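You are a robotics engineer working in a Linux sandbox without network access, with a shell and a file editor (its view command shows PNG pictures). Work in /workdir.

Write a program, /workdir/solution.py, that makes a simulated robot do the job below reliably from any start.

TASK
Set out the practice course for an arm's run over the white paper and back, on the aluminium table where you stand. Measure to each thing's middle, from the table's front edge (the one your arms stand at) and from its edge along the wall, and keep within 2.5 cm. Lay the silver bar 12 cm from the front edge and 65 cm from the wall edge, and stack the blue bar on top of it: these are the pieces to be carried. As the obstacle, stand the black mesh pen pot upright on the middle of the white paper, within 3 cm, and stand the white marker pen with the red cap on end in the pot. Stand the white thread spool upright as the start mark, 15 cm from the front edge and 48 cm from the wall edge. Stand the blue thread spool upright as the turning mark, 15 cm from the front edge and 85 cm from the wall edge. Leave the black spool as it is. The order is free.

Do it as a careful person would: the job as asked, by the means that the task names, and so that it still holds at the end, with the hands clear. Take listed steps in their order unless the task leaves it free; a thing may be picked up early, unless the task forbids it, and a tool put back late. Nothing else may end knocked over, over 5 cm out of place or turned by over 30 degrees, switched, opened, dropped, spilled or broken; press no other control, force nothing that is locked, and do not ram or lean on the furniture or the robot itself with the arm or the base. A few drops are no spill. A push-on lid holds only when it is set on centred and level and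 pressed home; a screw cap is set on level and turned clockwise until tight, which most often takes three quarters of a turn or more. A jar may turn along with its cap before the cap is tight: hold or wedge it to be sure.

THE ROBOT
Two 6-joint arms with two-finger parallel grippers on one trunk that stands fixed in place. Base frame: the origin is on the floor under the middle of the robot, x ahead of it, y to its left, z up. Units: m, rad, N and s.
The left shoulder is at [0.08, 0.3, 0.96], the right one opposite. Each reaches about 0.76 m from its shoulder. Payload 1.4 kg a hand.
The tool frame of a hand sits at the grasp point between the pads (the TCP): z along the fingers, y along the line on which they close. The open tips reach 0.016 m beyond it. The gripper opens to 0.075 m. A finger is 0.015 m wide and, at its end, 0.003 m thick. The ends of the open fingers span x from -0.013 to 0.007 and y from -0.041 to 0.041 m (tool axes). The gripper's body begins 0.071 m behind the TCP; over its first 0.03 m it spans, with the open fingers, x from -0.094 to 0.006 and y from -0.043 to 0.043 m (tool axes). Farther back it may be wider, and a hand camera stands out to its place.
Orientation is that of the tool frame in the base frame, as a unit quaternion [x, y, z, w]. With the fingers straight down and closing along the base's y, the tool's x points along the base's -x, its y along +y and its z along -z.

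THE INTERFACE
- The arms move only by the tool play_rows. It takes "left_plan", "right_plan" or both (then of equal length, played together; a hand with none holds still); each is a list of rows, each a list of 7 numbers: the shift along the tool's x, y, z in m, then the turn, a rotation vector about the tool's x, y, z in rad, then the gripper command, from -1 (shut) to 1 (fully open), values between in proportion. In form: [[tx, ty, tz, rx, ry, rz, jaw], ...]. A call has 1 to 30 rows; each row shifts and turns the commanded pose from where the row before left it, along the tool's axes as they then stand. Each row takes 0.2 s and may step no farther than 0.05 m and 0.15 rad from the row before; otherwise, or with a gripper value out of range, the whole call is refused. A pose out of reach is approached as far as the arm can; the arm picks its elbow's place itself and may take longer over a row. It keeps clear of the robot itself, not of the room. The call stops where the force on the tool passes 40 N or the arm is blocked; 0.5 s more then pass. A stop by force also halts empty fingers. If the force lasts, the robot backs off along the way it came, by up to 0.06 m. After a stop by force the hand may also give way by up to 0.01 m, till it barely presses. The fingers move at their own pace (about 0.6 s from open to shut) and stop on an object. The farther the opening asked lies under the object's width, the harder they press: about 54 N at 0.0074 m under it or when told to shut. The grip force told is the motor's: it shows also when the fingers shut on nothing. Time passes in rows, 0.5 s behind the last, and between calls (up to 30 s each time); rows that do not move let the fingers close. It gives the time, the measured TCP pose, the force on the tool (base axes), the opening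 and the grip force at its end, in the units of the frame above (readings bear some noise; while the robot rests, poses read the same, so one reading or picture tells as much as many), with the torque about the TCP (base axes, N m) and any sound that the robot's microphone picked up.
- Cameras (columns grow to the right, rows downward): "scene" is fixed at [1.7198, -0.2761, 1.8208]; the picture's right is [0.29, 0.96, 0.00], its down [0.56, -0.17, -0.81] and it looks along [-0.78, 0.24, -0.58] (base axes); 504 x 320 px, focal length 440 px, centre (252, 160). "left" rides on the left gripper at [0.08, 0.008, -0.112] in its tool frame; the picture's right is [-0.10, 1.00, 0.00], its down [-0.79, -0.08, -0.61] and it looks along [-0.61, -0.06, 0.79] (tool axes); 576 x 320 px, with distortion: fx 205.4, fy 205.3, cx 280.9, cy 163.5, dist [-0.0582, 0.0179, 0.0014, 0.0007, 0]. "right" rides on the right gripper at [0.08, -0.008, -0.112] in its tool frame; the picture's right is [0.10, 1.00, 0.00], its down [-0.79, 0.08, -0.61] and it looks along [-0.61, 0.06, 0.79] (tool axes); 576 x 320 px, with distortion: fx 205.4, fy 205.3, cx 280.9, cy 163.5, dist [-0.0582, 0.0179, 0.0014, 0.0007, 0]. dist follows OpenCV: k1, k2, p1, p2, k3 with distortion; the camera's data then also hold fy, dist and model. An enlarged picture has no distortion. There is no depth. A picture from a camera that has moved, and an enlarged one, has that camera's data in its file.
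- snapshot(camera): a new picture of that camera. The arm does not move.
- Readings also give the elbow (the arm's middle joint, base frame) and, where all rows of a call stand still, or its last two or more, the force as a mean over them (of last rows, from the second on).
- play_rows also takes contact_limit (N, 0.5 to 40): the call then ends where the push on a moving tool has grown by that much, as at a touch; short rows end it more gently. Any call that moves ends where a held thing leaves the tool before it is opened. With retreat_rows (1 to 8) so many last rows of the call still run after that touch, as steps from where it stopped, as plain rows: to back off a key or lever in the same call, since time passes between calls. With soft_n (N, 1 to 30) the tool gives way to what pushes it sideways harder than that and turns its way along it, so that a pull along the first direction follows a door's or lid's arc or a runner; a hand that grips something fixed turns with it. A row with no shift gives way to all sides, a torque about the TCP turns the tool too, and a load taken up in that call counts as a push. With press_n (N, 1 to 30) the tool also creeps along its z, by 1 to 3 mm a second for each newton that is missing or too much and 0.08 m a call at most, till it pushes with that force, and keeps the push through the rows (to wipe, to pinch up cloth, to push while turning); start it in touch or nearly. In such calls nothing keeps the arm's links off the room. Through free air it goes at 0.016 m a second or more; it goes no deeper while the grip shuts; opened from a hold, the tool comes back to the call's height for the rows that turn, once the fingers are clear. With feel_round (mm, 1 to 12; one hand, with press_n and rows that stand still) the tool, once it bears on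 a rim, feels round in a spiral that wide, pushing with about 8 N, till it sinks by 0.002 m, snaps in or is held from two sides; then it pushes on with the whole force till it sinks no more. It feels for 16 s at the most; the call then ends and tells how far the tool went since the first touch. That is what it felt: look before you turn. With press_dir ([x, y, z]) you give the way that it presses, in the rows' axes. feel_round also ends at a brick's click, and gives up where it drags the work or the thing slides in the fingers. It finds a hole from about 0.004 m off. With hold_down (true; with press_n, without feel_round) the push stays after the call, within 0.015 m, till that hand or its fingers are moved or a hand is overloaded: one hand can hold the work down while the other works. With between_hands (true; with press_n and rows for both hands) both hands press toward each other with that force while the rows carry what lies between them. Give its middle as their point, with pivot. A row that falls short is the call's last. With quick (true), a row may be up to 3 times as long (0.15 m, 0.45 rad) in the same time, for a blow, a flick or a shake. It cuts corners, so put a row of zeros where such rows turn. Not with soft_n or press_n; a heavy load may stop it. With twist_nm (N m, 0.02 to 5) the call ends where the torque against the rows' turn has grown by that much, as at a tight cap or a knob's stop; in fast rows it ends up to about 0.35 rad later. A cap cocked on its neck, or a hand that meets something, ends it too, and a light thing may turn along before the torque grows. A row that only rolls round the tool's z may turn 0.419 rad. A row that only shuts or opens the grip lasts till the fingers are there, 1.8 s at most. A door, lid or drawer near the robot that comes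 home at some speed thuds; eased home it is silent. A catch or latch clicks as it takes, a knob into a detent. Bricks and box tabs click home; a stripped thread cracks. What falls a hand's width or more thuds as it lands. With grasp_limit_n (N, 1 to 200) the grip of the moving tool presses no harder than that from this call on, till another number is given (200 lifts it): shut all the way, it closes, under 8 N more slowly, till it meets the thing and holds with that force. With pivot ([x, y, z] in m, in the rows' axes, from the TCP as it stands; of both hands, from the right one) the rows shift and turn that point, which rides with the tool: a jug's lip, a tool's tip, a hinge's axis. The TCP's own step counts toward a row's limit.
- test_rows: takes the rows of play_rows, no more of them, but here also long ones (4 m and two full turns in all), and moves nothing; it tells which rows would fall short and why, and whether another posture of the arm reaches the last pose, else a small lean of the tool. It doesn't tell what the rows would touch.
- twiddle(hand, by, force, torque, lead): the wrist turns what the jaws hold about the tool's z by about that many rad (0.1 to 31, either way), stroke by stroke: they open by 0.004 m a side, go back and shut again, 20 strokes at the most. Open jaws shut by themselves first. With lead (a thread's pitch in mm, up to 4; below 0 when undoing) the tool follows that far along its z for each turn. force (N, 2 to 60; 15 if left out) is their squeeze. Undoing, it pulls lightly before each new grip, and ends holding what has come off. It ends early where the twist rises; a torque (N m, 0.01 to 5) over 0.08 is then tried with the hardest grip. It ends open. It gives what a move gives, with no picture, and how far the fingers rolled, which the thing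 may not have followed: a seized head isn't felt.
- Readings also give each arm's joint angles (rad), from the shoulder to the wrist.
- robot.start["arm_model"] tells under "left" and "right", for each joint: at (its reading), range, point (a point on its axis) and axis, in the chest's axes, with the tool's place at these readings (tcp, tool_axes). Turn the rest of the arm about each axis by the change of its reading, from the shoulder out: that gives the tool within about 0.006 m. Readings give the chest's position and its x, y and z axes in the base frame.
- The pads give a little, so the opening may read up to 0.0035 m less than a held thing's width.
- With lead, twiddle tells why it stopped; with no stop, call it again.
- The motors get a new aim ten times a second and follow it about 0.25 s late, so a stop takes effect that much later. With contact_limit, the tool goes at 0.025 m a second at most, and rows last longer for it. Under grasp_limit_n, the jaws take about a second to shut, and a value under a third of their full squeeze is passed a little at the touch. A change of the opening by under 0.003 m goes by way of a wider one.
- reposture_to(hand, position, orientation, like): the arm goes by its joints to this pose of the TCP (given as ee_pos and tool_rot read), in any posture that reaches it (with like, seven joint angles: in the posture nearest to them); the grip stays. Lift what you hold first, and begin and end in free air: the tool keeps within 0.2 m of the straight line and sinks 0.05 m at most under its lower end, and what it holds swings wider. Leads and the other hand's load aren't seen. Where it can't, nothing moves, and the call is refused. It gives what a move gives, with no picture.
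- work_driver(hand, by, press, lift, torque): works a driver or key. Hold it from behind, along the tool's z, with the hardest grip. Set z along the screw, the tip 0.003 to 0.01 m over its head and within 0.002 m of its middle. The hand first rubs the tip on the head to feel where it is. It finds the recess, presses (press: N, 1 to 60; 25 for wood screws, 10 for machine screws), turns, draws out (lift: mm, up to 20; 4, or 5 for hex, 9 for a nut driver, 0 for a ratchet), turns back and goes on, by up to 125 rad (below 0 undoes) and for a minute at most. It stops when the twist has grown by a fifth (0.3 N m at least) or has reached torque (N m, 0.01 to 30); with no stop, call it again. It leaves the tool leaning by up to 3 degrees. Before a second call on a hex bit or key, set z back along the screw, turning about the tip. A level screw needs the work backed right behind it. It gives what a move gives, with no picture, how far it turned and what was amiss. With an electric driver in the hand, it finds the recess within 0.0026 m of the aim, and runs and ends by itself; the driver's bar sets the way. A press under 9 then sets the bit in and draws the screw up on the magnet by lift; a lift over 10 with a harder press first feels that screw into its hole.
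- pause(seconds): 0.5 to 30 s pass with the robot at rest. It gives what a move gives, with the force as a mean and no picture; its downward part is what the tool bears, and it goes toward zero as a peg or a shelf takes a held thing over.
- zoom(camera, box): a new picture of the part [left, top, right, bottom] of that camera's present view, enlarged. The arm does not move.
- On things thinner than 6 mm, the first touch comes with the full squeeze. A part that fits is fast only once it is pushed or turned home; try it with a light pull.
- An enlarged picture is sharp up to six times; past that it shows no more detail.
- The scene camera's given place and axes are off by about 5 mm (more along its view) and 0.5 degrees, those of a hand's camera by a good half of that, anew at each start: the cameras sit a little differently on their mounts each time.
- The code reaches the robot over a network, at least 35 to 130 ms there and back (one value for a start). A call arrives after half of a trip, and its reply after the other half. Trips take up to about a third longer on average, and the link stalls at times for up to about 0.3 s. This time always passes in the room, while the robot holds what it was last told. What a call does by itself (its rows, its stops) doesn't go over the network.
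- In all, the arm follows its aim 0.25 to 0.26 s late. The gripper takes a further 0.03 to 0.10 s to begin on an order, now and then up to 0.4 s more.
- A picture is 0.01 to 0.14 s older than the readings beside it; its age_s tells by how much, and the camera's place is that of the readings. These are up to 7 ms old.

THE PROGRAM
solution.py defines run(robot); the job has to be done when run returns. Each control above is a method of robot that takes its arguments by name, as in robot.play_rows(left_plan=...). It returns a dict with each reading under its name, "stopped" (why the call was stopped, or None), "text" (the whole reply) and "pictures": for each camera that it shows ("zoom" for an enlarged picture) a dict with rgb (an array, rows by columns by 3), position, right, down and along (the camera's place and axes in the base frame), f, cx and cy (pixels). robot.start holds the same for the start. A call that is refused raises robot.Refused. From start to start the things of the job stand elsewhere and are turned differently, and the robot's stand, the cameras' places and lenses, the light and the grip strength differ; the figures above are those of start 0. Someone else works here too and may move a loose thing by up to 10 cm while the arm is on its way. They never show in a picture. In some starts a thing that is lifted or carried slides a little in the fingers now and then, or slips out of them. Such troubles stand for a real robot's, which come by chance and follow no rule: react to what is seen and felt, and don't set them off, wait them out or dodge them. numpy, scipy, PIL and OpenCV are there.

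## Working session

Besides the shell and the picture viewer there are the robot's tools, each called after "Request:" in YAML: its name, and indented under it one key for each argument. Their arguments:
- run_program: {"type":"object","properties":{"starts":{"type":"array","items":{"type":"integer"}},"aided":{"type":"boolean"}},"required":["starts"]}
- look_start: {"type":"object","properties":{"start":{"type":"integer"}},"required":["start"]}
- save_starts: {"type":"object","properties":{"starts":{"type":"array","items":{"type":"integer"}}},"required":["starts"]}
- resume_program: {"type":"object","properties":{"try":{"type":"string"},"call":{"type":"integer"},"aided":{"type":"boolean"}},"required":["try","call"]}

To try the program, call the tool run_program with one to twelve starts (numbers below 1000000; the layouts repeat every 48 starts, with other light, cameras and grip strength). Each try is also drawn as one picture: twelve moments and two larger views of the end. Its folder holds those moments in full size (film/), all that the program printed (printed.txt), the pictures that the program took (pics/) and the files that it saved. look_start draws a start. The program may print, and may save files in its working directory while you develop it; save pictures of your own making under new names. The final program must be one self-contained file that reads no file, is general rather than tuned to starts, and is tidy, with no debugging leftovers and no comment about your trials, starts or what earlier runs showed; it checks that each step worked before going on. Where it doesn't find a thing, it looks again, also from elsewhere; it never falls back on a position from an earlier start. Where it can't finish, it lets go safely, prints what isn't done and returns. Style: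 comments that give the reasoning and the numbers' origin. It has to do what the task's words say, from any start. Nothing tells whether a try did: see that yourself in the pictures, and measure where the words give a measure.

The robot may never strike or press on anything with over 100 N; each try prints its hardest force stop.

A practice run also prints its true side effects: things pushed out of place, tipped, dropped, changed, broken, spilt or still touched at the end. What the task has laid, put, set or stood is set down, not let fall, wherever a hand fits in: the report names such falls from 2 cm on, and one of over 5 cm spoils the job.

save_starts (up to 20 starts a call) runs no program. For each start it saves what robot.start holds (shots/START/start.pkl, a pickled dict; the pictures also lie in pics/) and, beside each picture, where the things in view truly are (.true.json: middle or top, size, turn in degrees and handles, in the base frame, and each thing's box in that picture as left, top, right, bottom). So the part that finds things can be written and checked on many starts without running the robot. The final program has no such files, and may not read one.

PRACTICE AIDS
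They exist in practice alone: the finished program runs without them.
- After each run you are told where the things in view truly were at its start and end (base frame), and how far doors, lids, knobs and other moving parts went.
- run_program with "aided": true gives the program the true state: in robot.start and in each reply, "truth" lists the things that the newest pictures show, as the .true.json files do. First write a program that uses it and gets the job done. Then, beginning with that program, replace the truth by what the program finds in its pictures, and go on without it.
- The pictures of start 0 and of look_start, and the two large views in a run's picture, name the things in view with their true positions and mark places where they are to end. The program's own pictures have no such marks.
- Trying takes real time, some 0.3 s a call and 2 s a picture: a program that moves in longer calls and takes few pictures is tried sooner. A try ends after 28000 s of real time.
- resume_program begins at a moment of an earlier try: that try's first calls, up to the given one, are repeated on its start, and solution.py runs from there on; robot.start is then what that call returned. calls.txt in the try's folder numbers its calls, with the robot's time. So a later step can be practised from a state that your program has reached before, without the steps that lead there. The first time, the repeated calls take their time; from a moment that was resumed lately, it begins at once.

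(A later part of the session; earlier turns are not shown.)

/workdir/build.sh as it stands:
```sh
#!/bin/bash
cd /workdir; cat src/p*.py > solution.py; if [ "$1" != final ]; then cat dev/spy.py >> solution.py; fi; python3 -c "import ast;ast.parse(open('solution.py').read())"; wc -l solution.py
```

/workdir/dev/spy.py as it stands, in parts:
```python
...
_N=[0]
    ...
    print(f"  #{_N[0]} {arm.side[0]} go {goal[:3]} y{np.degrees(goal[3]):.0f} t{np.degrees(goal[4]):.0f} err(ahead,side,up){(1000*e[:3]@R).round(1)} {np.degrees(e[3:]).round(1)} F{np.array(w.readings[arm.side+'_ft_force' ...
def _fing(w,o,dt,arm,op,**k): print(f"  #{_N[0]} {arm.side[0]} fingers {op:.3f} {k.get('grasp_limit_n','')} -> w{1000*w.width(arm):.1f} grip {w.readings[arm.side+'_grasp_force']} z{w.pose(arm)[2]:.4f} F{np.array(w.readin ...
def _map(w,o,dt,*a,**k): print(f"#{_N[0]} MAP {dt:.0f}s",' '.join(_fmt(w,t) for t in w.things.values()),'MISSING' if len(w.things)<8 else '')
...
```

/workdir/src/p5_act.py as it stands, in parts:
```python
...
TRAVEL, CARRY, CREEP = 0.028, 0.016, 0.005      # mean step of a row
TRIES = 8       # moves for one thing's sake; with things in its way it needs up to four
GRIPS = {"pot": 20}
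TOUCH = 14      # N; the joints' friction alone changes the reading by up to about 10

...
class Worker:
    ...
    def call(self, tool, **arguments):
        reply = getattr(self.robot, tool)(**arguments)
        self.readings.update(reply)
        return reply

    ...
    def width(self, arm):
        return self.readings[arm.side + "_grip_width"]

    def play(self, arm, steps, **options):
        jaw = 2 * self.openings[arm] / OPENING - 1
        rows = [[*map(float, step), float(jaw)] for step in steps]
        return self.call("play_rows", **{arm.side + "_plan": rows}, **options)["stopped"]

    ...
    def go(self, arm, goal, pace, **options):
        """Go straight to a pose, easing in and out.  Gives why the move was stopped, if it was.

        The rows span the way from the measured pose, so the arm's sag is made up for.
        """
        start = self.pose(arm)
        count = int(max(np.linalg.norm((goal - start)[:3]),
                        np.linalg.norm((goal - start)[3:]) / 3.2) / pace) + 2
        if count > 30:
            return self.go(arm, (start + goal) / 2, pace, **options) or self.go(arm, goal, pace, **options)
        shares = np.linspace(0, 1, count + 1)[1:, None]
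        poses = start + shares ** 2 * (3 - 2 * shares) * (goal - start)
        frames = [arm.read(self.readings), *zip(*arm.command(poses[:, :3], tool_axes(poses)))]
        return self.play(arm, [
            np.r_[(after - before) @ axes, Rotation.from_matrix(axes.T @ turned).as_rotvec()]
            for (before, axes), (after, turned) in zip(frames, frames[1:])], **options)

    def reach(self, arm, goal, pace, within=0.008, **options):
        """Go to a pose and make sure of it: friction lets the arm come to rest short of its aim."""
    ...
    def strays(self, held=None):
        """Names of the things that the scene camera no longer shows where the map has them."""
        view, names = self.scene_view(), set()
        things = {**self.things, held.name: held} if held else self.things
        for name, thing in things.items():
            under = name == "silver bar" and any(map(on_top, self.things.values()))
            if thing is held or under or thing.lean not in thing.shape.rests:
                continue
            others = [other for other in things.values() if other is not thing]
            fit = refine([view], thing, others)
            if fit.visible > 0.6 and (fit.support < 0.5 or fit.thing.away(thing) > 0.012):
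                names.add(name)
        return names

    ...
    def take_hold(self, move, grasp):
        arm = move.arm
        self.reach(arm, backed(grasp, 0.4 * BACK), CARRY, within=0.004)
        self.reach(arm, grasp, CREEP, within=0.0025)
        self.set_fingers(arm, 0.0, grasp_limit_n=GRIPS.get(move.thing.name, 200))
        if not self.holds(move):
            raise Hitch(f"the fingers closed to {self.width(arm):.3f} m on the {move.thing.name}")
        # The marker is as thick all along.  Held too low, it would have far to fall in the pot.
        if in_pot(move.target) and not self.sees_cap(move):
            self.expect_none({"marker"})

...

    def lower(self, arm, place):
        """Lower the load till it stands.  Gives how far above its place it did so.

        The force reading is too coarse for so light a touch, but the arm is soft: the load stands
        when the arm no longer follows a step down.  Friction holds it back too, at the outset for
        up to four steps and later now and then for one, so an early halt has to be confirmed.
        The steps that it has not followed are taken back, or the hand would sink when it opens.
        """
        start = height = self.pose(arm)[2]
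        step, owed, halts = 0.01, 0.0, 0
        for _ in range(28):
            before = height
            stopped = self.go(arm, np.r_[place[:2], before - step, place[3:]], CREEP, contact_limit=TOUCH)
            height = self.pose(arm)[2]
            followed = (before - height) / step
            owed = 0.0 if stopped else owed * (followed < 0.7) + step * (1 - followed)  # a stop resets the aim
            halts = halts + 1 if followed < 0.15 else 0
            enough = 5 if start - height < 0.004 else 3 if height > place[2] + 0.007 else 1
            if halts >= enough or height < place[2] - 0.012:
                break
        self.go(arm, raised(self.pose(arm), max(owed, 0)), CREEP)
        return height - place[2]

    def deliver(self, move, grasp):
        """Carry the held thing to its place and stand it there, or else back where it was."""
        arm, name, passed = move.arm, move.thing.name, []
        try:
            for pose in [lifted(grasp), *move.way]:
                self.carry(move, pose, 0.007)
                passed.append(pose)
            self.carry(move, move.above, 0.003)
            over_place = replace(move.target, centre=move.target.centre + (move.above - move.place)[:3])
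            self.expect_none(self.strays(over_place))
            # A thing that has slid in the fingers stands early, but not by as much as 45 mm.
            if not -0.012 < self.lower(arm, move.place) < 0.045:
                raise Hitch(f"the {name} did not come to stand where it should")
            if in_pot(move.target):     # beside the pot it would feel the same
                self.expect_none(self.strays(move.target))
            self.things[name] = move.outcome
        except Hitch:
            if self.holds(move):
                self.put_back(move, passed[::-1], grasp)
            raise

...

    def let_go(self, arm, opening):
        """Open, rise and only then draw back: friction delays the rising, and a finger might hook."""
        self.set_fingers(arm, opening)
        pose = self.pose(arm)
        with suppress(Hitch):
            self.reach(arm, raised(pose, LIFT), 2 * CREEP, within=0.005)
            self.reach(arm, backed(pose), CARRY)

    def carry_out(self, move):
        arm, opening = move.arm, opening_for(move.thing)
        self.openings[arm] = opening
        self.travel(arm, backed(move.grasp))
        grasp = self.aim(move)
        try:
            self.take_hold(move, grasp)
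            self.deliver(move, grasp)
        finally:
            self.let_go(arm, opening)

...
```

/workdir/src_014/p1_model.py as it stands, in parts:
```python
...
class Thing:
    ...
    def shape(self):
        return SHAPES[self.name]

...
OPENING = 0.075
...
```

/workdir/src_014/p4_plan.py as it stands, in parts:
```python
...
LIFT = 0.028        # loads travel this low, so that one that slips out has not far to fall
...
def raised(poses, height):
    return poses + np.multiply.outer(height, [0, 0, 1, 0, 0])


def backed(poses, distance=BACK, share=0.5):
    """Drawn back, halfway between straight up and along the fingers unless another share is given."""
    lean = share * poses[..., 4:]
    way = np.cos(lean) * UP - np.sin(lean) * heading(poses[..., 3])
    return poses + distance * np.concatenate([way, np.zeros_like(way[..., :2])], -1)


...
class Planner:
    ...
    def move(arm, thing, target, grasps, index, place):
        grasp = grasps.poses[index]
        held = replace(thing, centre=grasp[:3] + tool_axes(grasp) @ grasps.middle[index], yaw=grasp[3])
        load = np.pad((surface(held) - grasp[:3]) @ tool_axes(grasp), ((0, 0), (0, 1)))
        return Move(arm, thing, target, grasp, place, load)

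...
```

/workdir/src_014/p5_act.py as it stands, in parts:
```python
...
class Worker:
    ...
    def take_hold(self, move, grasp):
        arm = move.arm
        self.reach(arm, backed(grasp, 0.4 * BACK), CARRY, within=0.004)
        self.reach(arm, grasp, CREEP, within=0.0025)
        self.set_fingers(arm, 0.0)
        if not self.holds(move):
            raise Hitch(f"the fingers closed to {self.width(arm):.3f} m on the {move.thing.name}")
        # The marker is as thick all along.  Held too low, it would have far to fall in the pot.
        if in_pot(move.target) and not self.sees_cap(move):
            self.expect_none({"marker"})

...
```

```bash
cd /workdir; python3 - <<'E'
import sys; sys.path.insert(0,'dev'); from sub import *
cut('src/p5_act.py','    def lower(self, arm, place):','    def deliver(','''    def lower(self, arm, place):
        """Lower the load till it stands.  Gives how far above its place it did so.

        The force reading is too coarse for so light a touch, but the arm is soft: the load stands
        when the arm no longer follows a step down.  Friction halts it too, at the outset for up
        to four steps and later now and then for one, so an early halt has to be confirmed.
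        The way not followed is then taken back, or the hand would sink by as much when it opens.
        """
        start = height = self.pose(arm)[2]
        step, owed, halts = 0.01, 0.0, 0
        for _ in range(28):
            before = height
            goal = np.r_[place[:2], before - step, place[3:]]
            stopped = self.go(arm, goal, CREEP, contact_limit=TOUCH)
            height = self.pose(arm)[2]
            halts = halts + 1 if before - height < 0.15 * step else 0
            owed = 0.0 if stopped else owed * (halts > 0) + height - goal[2]    # a stop resets the aim
            enough = 5 if start - height < 0.004 else 3 if height > place[2] + 0.007 else 1
            if halts >= enough or height < place[2] - 0.012:
                break
        self.go(arm, raised(self.pose(arm), max(owed - step / 2, 0)), CREEP)
        return height - place[2]

''')
cut('src/p5_act.py','    def let_go(self, arm, opening):','    def carry_out(','''    def let_go(self, arm, opening):
        """Open, rise and only then draw back: friction delays the rising, and a finger might hook.

        A thing that stands a little aslant drops flat when it is let go, and on the paper it may
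        bounce.  So the fingers first give way in their smallest steps and keep it caged.
        """
        steps = self.width(arm) + 0.0035 * np.array([1, 1, 1, 1, 2, 2, 3, 3, 4, 4])
        if self.openings[arm] == 0:
            self.set_fingers(arm, *steps.clip(None, opening))
        self.set_fingers(arm, opening)
        pose = self.pose(arm)
        with suppress(Hitch):
            self.reach(arm, raised(pose, LIFT), 2 * CREEP, within=0.005)
            self.reach(arm, backed(pose), CARRY)

''')
cut('src/p5_act.py','    def play(self, arm, steps, **options):','    def go(','''    def play(self, arm, steps, openings, **options):
        """Play rows of tool steps and openings.  Gives why they were stopped, if they were."""
        rows = np.c_[steps, 2 * np.broadcast_to(openings, len(steps)) / OPENING - 1]
        return self.call("play_rows", **{arm.side + "_plan": rows.tolist()}, **options)["stopped"]

    def set_fingers(self, arm, *openings):
        """Take the fingers through the openings, with the hand at rest."""
        self.openings[arm] = openings[-1]
        self.play(arm, np.zeros((len(openings) + 1, 6)), [*openings, openings[-1]])

''')
sub('src/p5_act.py',("self.set_fingers(arm, 0.0, grasp_limit_n=GRIPS.get(move.thing.name, 200))","self.set_fingers(arm, 0.0)"),('GRIPS = {"pot": 20}\n',''),
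("""        return self.play(arm, [
            np.r_[(after - before) @ axes, Rotation.from_matrix(axes.T @ turned).as_rotvec()]
            for (before, axes), (after, turned) in zip(frames, frames[1:])], **options)""",
"""        steps = [np.r_[(after - before) @ axes, Rotation.from_matrix(axes.T @ turned).as_rotvec()]
                 for (before, axes), (after, turned) in zip(frames, frames[1:])]
        return self.play(arm, steps, self.openings[arm], **options)"""),
("""            if thing is held or under or thing.lean not in thing.shape.rests:""","""            if thing is held or under or name == "paper" or thing.lean not in thing.shape.rests:"""),
('''        """Names of the things that the scene camera no longer shows where the map has them."""''','''        """Names of the things that the scene camera no longer shows where the map has them.

        The paper is in nobody's way, and it slides a little whenever something is lifted off it.
        """'''))
sub('dev/spy.py',("def _fing(w,o,dt,arm,op,**k): print(f\"  #{_N[0]} {arm.side[0]} fingers {op:.3f} {k.get('grasp_limit_n','')}","def _fing(w,o,dt,arm,*op): print(f\"  #{_N[0]} {arm.side[0]} fingers {op[-1]:.3f}"))
E
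./build.sh; cat dev/story.py; cat src/p2_vision.py
```

```text
1810 solution.py
import sys,re
for run in sys.argv[1:]:
    print('==',run); last=set()
    for l in open(f'/workdir/runs/{run}/dbg.txt'):
        l=l.rstrip()
        if ' MAP ' in l:
            items=re.findall(r'[a-z ]+\(.*?\)',l.split('s ',1)[1]); key=lambda s:(s.split('(')[0].strip(),)+tuple(round(float(x)*50) for x in re.findall(r'-?\d\.\d+',s))
            new=[i.strip() for i in items if key(i) not in last]; last={key(i) for i in items}
            print(l.split()[0],'MAP',l.split()[2],' '.join(new),'MISSING %d'%(8-len(items)) if 'MISSING' in l else '')
        elif 'LOWERED' in l: print('    low',l.split()[-1],end='; ')
        elif not l.startswith('  #'): print(l[:150])


# ---------------------------------------------------------------------------- pictures

# The step across an outline that counts as a full match, for each colour cue.
FULL_CONTRAST = {"red": 0.2, "blue": 0.15, "navy": 0.2, "dark": 0.35, "paper": 0.12, "any": 0.12}

# Convex pieces of the gripper, in tool axes, measured in enlarged scene pictures.  A finger is a
# three-cornered plate; its corners are (x, thickness outward from its inner face, z).
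FINGER = np.array([(x, y * thick, z) for x, z, thick in (
    (0.0076, 0.016, 0.003), (-0.005, 0.016, 0.003), (-0.047, -0.035, 0.013),
    (0.0076, -0.071, 0.029), (-0.094, -0.05, 0.029), (-0.094, -0.071, 0.029)) for y in (0, 1)])
PALM = grid((-0.094, 0.008), (-0.05, 0.05), (-0.11, -0.058))


def fingers(opening):
    return [(FINGER + [0, opening / 2, 0]) * [1, side, 1] for side in (-1, 1)]


def arm_pieces(arm, readings):
    """Convex pieces that enclose an arm and its hand."""
    tcp, axes = arm.true(*arm.read(readings))
    joints = arm.links(arm.inverse(tcp, axes)[0])
    hand = fingers(readings[arm.side + "_grip_width"]) + [
        PALM, grid((-0.08, 0), (-0.035, 0.035), (-0.2, -0.1)), grid((0, 0.1), (-0.02, 0.02), (-0.135, -0.105))]
    return ([piece @ axes.T + tcp for piece in hand]
            + [np.vstack([cuboid(0.07, 0.07, 0.07) + end for end in link]) for link in zip(joints, joints[1:])])


def sample(image, pixels):
    """Interpolated values of an image at an array of (column, row) pairs."""
    flat = pixels.reshape(-1, 2).astype(np.float32)
    padded = np.resize(flat, (len(flat) // 1024 + 1, 1024, 2))    # remap wants a 2-D block
    values = cv2.remap(image, padded, None, cv2.INTER_LINEAR, borderMode=cv2.BORDER_REPLICATE)
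    return values.reshape(-1, *image.shape[2:])[:len(flat)].reshape(
        pixels.shape[:-1] + image.shape[2:])


def outline(corners, eye, count):
    """Evenly spaced points on a convex solid's outline as seen from eye, with its tangents."""
    rays = corners - eye
    ahead = unit(rays.mean(0))
    across = unit(np.cross(ahead, np.eye(3)[np.abs(ahead).argmin()]))
    flat = rays @ np.stack([across, np.cross(ahead, across)], 1) / (rays @ ahead)[:, None]
    hull = cv2.convexHull(flat.astype(np.float32), returnPoints=False)[:, 0]
    hull = np.r_[hull, hull[0]]
    walked = np.r_[0, np.cumsum(np.linalg.norm(np.diff(flat[hull], axis=0), axis=1))]
    stops = (np.arange(count) + 0.5) / count * walked[-1]
    side = np.searchsorted(walked, stops) - 1
    share = (stops - walked[side]) / (walked[side + 1] - walked[side])
    along = corners[hull[side + 1]] - corners[hull[side]]
    return corners[hull[side]] + share[:, None] * along, unit(along)


class View:
    """A picture with its camera.  place and axes are the best known; given holds the told ones."""

    def __init__(self, picture):
        self.rgb = np.asarray(picture["rgb"], np.float32)
        self.size = np.array(self.rgb.shape[1::-1])
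        axes = np.stack([picture["right"], picture["down"], picture["along"]], 1)
        self.given = np.array(picture["position"], float), Rotation.from_matrix(axes).as_matrix()
        self.place, self.axes = self.given
        self.focal = np.array([picture["f"], picture.get("fy", picture["f"])])
        self.middle = np.array([picture["cx"], picture["cy"]])
        self.distortion = picture.get("dist")
        self.blind = np.zeros(self.rgb.shape[:2], np.uint8)
        self.cues = {}

    def cue(self, name, blur=0.7):
        """A map of how red, blue, dark or paper-like the picture is.

        All are ratios, so that exposure drops out, and only their steps are used, so that a
        colour cast drops out too.  12 grey levels are added to calm the grain in the dark.
        """
        if (name, blur) not in self.cues and blur > 0.7:
            self.cues[name, blur] = cv2.GaussianBlur(self.cue(name), (0, 0), blur)
        elif (name, blur) not in self.cues:
            image = cv2.GaussianBlur(self.rgb, (0, 0), 0.7) + 12
            red, green, blue = image.transpose(2, 0, 1)
            if name == "red":       # orange and yellow have far more green than blue
                values = np.maximum(red - green - np.abs(green - blue), 0) / (red + green)
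            elif name == "blue":
                values = np.maximum((blue - red) / (blue + red), -0.05)
            elif name == "navy":    # blue where it is lit, black where it is not
                values = self.cue("blue") + 0.4 * self.cue("dark")
            elif name == "dark":
                values = -np.log(red + green + blue)
            elif name == "paper":   # lighter than the table, and bluer even than its glare
                values = 2 * np.log(blue / green) + 0.5 * np.log(green)
            else:
                values = np.log(image) / np.sqrt(3, dtype=np.float32)
            self.cues[name, blur] = values
        return self.cues[name, blur]

    def contrast(self, name, inside, outside, blur=0.7):
        """The step of a cue from pixels inside an outline to pixels outside; 1 is a full match."""
        step = sample(self.cue(name, blur), inside) - sample(self.cue(name, blur), outside)
        return (np.linalg.norm(step, axis=-1) if name == "any" else step) / FULL_CONTRAST[name]

    def match(self, name, pixels, normals, hidden, blur):
        """How well outlines, one to a row, lie on steps of a cue: about 1 where they do."""
        step = self.contrast(name, pixels - 1.6 * blur * normals, pixels + 1.6 * blur * normals, blur)
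        return np.where(self.clear(pixels, hidden), np.tanh(step) + 0.1 * step.clip(0, 4), 0.2).mean(1)

    def pixels(self, points, place=None, axes=None):
        if place is None:
            place, axes = self.place, self.axes
        local = (points - place) @ axes
        flat = local[..., :2] / np.maximum(local[..., 2:], 1e-3)
        if self.distortion is not None:     # OpenCV's model, held steady outside the picture
            k1, k2, p1, p2, k3 = self.distortion
            x, y = flat[..., 0], flat[..., 1]
            r2 = np.minimum(x * x + y * y, 4)
            gain = 1 + r2 * (k1 + r2 * (k2 + r2 * k3))
            flat = np.stack([x * gain + 2 * p1 * x * y + p2 * (r2 + 2 * x * x),
                             y * gain + p1 * (r2 + 2 * y * y) + 2 * p2 * x * y], -1)
        return flat * self.focal + self.middle

    def in_front(self, points):
        return ((points - self.place) @ self.axes[:, 2]).min() > 0.015

    def clear(self, pixels, hidden):
        """Whether pixels lie in the picture and are not marked in hidden."""
        return ((pixels > 1) & (pixels < self.size - 2)).all(-1) & (sample(hidden, pixels) == 0)

    def cover(self, mask, corners, grow):
        """Mark a convex solid in mask, with grow pixels to spare."""
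        if self.in_front(corners):
            hull = cv2.convexHull(np.clip(self.pixels(corners), -3000, 3000).astype(np.float32))
            hull = np.round(hull).astype(np.int32)
            cv2.fillConvexPoly(mask, hull, 1)
            cv2.polylines(mask, [hull], True, 1, 2 * grow + 1)

    def hidden_by(self, others, behind=None):
        """Mask of the pixels that are blind or show other things (those before behind, if given)."""
        mask = self.blind.copy()
        for other in others:
            nearer = behind is None or behind.name == "paper" or (
                np.linalg.norm(other.centre - self.place) < np.linalg.norm(behind.centre - self.place))
            if nearer and other.name != "paper":
                self.cover(mask, other.corners(), 1)
        return mask

    def traced(self, corners, count):
        """Points on a solid's outline, their pixels and the outward normals there."""
        points, tangents = outline(corners, self.place, count)
        pixels = self.pixels(points)
        normals = unit(self.pixels(points + 1e-4 * tangents) - pixels)[:, ::-1] * [1, -1]
        normals *= np.sign(((pixels - pixels.mean(0)) * normals).sum())
        return points, pixels, normals


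class HandView(View):
    """A hand camera's picture, with the readings that it was taken at."""

    def __init__(self, picture, arm, reply):
        super().__init__(picture)
        self.arm = arm
        self.tcp, tool = arm.read(reply)
        self.angles = arm.inverse(self.tcp, tool)[0]
        self.mounted = tool.T @ (self.place - self.tcp), tool.T @ self.axes
        # The mount is up to 3 mm off, which is 6 pixels at the fingers.
        for piece in fingers(reply[arm.side + "_grip_width"]) + [PALM]:
            self.cover(self.blind, piece @ tool.T + self.tcp, 6)
        self.place, self.axes = self.camera(arm.offsets, arm.shift, arm.mount)

    def camera(self, offsets, shift, mount):
        """The camera's place and axes, if the arm has these errors."""
        tcp, tool = self.arm.forward(self.angles + offsets)
        return (tcp + shift + tool @ (self.mounted[0] + mount[3:]),
                tool @ rotation(mount[:3]) @ self.mounted[1])


def tiles(view):
    """Boxes of the scene picture that cover the workplace, enlarged to about 1.4 mm a pixel."""
    points = grid(np.arange(0.25, 0.92, 0.03), np.arange(-0.52, 0.86, 0.03), (TABLE_Z, TABLE_Z + 0.12))
    pixels = view.pixels(points)
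    pixels = pixels[view.clear(pixels, view.blind)]
    depth = np.mean((points - view.place) @ view.axes[:, 2])
    size = view.size / min(6, depth / view.focal[0] / 0.0014)
    low, high, overlap = pixels.min(0), pixels.max(0), 0.12 * size
    counts = np.ceil((high - low - overlap) / (size - overlap)).astype(int)
    corners = grid(*map(np.linspace, low, high - size, counts)).clip(0, view.size - size)
    return [np.r_[corner, corner + size].tolist() for corner in corners
            if (abs(pixels - corner - size / 2) < (size - overlap) / 2).all(1).any()]


def stitch(pictures):
    """One picture from equally enlarged ones.  Their exposures differ, so the seams are faded."""
    middles = np.array([[p["cx"], p["cy"]] for p in pictures])
    middle = middles.max(0)
    height, width = pictures[0]["rgb"].shape[:2]
    size = tuple(np.ceil(middle - middles.min(0) + [width, height]).astype(int))
    rows, columns = np.ogrid[:height, :width]
    fade = (np.minimum(rows + 1, height - rows).clip(0, 30)
            * np.minimum(columns + 1, width - columns).clip(0, 30))[..., None]
    total = 0
    for picture, own in zip(pictures, middles):
        scale = pictures[0]["f"] / picture["f"]
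        weighed = np.dstack([picture["rgb"] * fade, fade]).astype(np.float32)
        total = total + cv2.warpAffine(weighed, np.c_[scale * np.eye(2), middle - scale * own], size)
    view = View({**pictures[0], "cx": middle[0], "cy": middle[1],
                 "rgb": total[..., :3] / np.maximum(total[..., 3:], 1e-3)})
    view.blind = cv2.dilate((total[..., 3] < 0.5).astype(np.uint8), np.ones((13, 13), np.uint8))
    return view


# ---------------------------------------------------------------------------- finding things

@dataclass
class Edges:
    """Edges found for a thing's outline: its points (own axes), and pixels and normals seen."""
    points: np.ndarray
    pixels: np.ndarray
    normals: np.ndarray
    support: float      # share of the visible outline that has an edge right at it
    visible: float      # share of the outline that is in view

    def misfit(self, view, thing, place=None, axes=None):
        """How many pixels each edge lies off the outline."""
        points = self.points @ thing.axes.T + thing.centre
        return ((view.pixels(points, place, axes) - self.pixels) * self.normals).sum(1)


def find_edges(view, thing, hidden, reach):
    """Seek the thing's edges across its expected outline, up to reach pixels either way."""
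    found, supports, visibles = [(np.zeros((0, 3)), np.zeros((0, 2)), np.zeros((0, 2)))], [], []
    for cue, corners, count in thing.parts():
        if not view.in_front(corners):
            visibles.append(0.0)
            continue
        points, pixels, normals = view.traced(corners, count)
        # A camera's error changes an outline's size by up to 3 %, which counts on large ones.
        slack = 0.015 * np.ptp(pixels, axis=0).clip(0, 200).mean()
        steps = np.arange(-reach - slack, reach + slack, 0.5)
        across = normals[:, None]
        line = pixels[:, None] + steps[:, None] * across
        strength = view.contrast(cue, line - across, line + across)
        best = (strength.clip(0, 3) * np.exp(-0.5 * (steps / steps[0]) ** 2)).argmax(1)
        best = best.clip(1, len(steps) - 2)
        rows = np.arange(count)
        for _ in range(2):      # the nearness weight must not pull the edge off its crest
            best += np.sign(strength[rows, best + 1] - strength[rows, best - 1]).astype(int) * (
                np.maximum(strength[rows, best + 1], strength[rows, best - 1]) > strength[rows, best])
            best = best.clip(1, len(steps) - 2)
        before, peak, after = (strength[rows, best + i] for i in (-1, 0, 1))
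        offset = steps[best] + (0.25 * (after - before)
                                / np.maximum(2 * peak - before - after, 1e-6)).clip(-0.5, 0.5)
        edge = pixels + offset[:, None] * normals
        visible = view.clear(pixels, hidden) & view.clear(edge + normals, hidden)
        good = visible & (peak > 0.3) & (peak >= np.maximum(before, after))
        found.append(((points[good] - thing.centre) @ thing.axes, edge[good], normals[good]))
        visibles.append(visible.mean())
        supports.append((good & (np.abs(offset) < 1.5 + slack)).mean())
    return Edges(*map(np.vstack, zip(*found)), sum(supports) / max(sum(visibles), 1e-6),
                 float(np.mean(visibles)))


@dataclass
class Fit:
    """A thing as fitted to pictures."""
    thing: Thing
    support: float      # share of the visible outline that has an edge right at it
    visible: float      # how much outline is in view: 1 for each picture that shows all of it

    @property
    def trust(self):
        """From 0 to 1; a thing that is mostly hidden is trusted less."""
        return self.support * min(1.0, self.visible / 0.5)

    @property
    def evidence(self):
        """For choosing among fits: by chance alone, edges support up to half of an outline."""
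        return self.visible * (self.support - 0.5)


def slide(views, masks, thing, reaches):
    """Slide and turn a thing till its outline lies on the edges found within so many pixels."""
    # The weak pull on the step holds whatever the pictures leave free, like a spool's yaw.
    # A lone hand camera may be a few millimetres too high or low, so the height gives a little.
    spread = np.array([0.02, 0.02, 0.3, 0.003 if isinstance(views[0], HandView) else 1e-5])
    for reach in reaches:
        found = [find_edges(view, thing, mask, reach) for view, mask in zip(views, masks)]
        seen = [(view, edges) for view, edges in zip(views, found) if len(edges.points) >= 10]
        if not seen:
            break

        def residuals(scaled):
            moved = thing.shifted(*scaled * spread)
            return np.concatenate([edges.misfit(view, moved) for view, edges in seen] + [scaled])

        fit = least_squares(residuals, np.zeros(4), loss="cauchy", f_scale=max(0.8, reach / 4))
        thing = thing.shifted(*fit.x * spread)
    visible = sum(edges.visible for edges in found)
    return Fit(thing, sum(edges.support * edges.visible for edges in found) / max(visible, 1e-6), visible)


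def refine(views, thing, others):
    """The best fit near a thing's supposed place.  A wide search comes second, as it can stray."""
    masks = [view.hidden_by(others, thing) for view in views]
    near = slide(views, masks, thing, (4, 3, 3))
    if near.support > 0.9:
        return near
    return max(near, slide(views, masks, thing, (9, 6, 4, 3, 3)), key=lambda fit: fit.support)


def search(view, name, hidden, area):
    """Try a thing at all places that area admits, in all its rests; give the best few."""
    shape = SHAPES[name]
    spacing, blur, turn_step = (0.008, 4, 4 * DEG) if name == "paper" else (0.004, 1.5, 7.5 * DEG)
    places = grid(np.arange(0.2, 0.95, spacing), np.arange(-0.6, 0.8, spacing), [TABLE_Z])
    places = places[area(places)]
    places = places[view.clear(view.pixels(places), view.blind * 0) & ((places - view.place) @ view.axes[:, 2] > 0.05)]
    if len(places) == 0:
        return []
    # Skip the places where the thing's first part would not stand out from its surroundings.
    cue, spot = shape.parts[0][:2]
    width = np.sort(np.ptp(spot, axis=0))[1] * view.focal[0] / np.linalg.norm(
        places.mean(0) - view.place)
    lively = view.cue(cue, round(width / 5, 1)) - view.cue(cue, round(width, 1))
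    lively = (lively > 0.25 * FULL_CONTRAST[cue]).astype(np.uint8) * (view.blind == 0)
    # An outline changes little while the thing stays within a cell of 0.2 m.
    cells = np.floor(places / 0.2).astype(int) @ [1, 100, 0]
    shifts, tried = places * [1, 1, 0], []
    for lean in shape.rests:
        for yaw in np.arange(0, shape.period, turn_step) if lean or name == "paper" else [0.0]:
            parts = resting(name, (0, 0), yaw, lean).parts()
            likely = view.clear(view.pixels(shifts + parts[0][1].mean(0)), 1 - lively)
            for cell in np.unique(cells[likely]):
                batch = shifts[likely & (cells == cell)]
                score = 0
                for cue, corners, count in parts:
                    points, _, normals = view.traced(corners + batch.mean(0), count // 2)
                    pixels = view.pixels(points + (batch - batch.mean(0))[:, None])
                    score = score + view.match(cue, pixels, normals, hidden, blur)
                tried.append((score.max(), resting(name, batch[score.argmax()], yaw, lean)))
    picks = []
    for _, thing in sorted(tried, key=lambda pair: -pair[0]):
        if len(picks) < 8 and not any(
                pick.lean == thing.lean and pick.away(thing) < 0.01
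                and abs(wrap(pick.yaw - thing.yaw)) < 0.2 for pick in picks):
            picks.append(thing)
    return picks


def locate(views, name, others, expected, area):
    """Find a thing where it is expected, or else in area, if one is given.  None if it is not seen."""
    def fitted(guess, views=views):
        fit = refine(views, guess, others)
        if on_top(fit.thing):   # a single view tells no heights
            possible = len(views) > 1 or any(bears(other, fit.thing) for other in others)
        else:                   # two things cannot share a place: a like outline there is the other's
            possible = not any(fit.thing.away(other) < 0.7 * (guess.shape.radius + other.shape.radius)
                               for other in others if "paper" not in (name, other.name) and not rides(other))
        # Seen from one side, a half-hidden standing thing can pass for a toppled one.
        return replace(fit, support=possible * fit.support - 0.1 * (guess.lean != guess.shape.rests[0]))

    fits = []
    if expected and expected.lean in expected.shape.rests:
        fit = fitted(expected)
        # A long thing's sides fit just as well when it has slid lengthwise; only its ends tell.
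        for slid in (-0.02, 0.02) if expected.lying and fit.support < 0.85 else ():
            rival = fitted(expected.shifted(*slid * heading(expected.yaw)[:2]))
            fit = rival if rival.trust > fit.trust + 0.08 else fit
        if fit.trust >= 0.7:
            return fit.thing
        fits.append(fit)
    for view in views if area else ():
        found = [fitted(guess, [view]) for guess in search(view, name, view.hidden_by(others), area)]
        for fit in sorted((fit for fit in found if fit.trust > 0.5), key=lambda fit: -fit.evidence)[:3]:
            guess = resting(name, fit.thing.centre, fit.thing.yaw, fit.thing.lean)
            fits.append(fitted(guess))
            if name == "blue bar":      # it would look the same from here if it lay on the other bar
                sight = view.place - guess.centre
                fits.append(fitted(replace(guess, centre=guess.centre + 2 * guess.shape.radius * sight / sight[2])))
    fits = [fit for fit in fits if area and fit.trust >= 0.58]
    return max(fits, key=lambda fit: fit.evidence).thing if fits else None


def marker_in_pot(view, pot):
    """The marker as it leans on the pot's rim, known by its cap, or None."""
    tried = []
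    for yaw, lean, aside in grid(np.arange(0, 360, 10) * DEG, np.arange(5, 36, 6) * DEG, (-0.012, 0, 0.012)):
        marker = Thing("marker", pot.centre, yaw, lean)
        inside = np.sqrt((pot.shape.radius - 0.011) ** 2 - aside ** 2)
        at_rim = pot.centre + turn(2, yaw) @ [inside, aside, pot.shape.length / 2]
        over_middle = 0.092 / np.cos(lean) - marker.shape.length / 2    # the pot is 92 mm deep for it
        marker = replace(marker, centre=at_rim - over_middle * marker.axes[:, 2])
        cue, cap, count = marker.parts()[0]
        if view.in_front(cap):
            _, pixels, normals = view.traced(cap, count)
            tried.append((view.match(cue, pixels[None], normals, view.blind, 1.0)[0], marker))
    score, marker = max(tried, key=lambda pair: pair[0], default=(0, None))
    return marker if score > 0.6 else None
```

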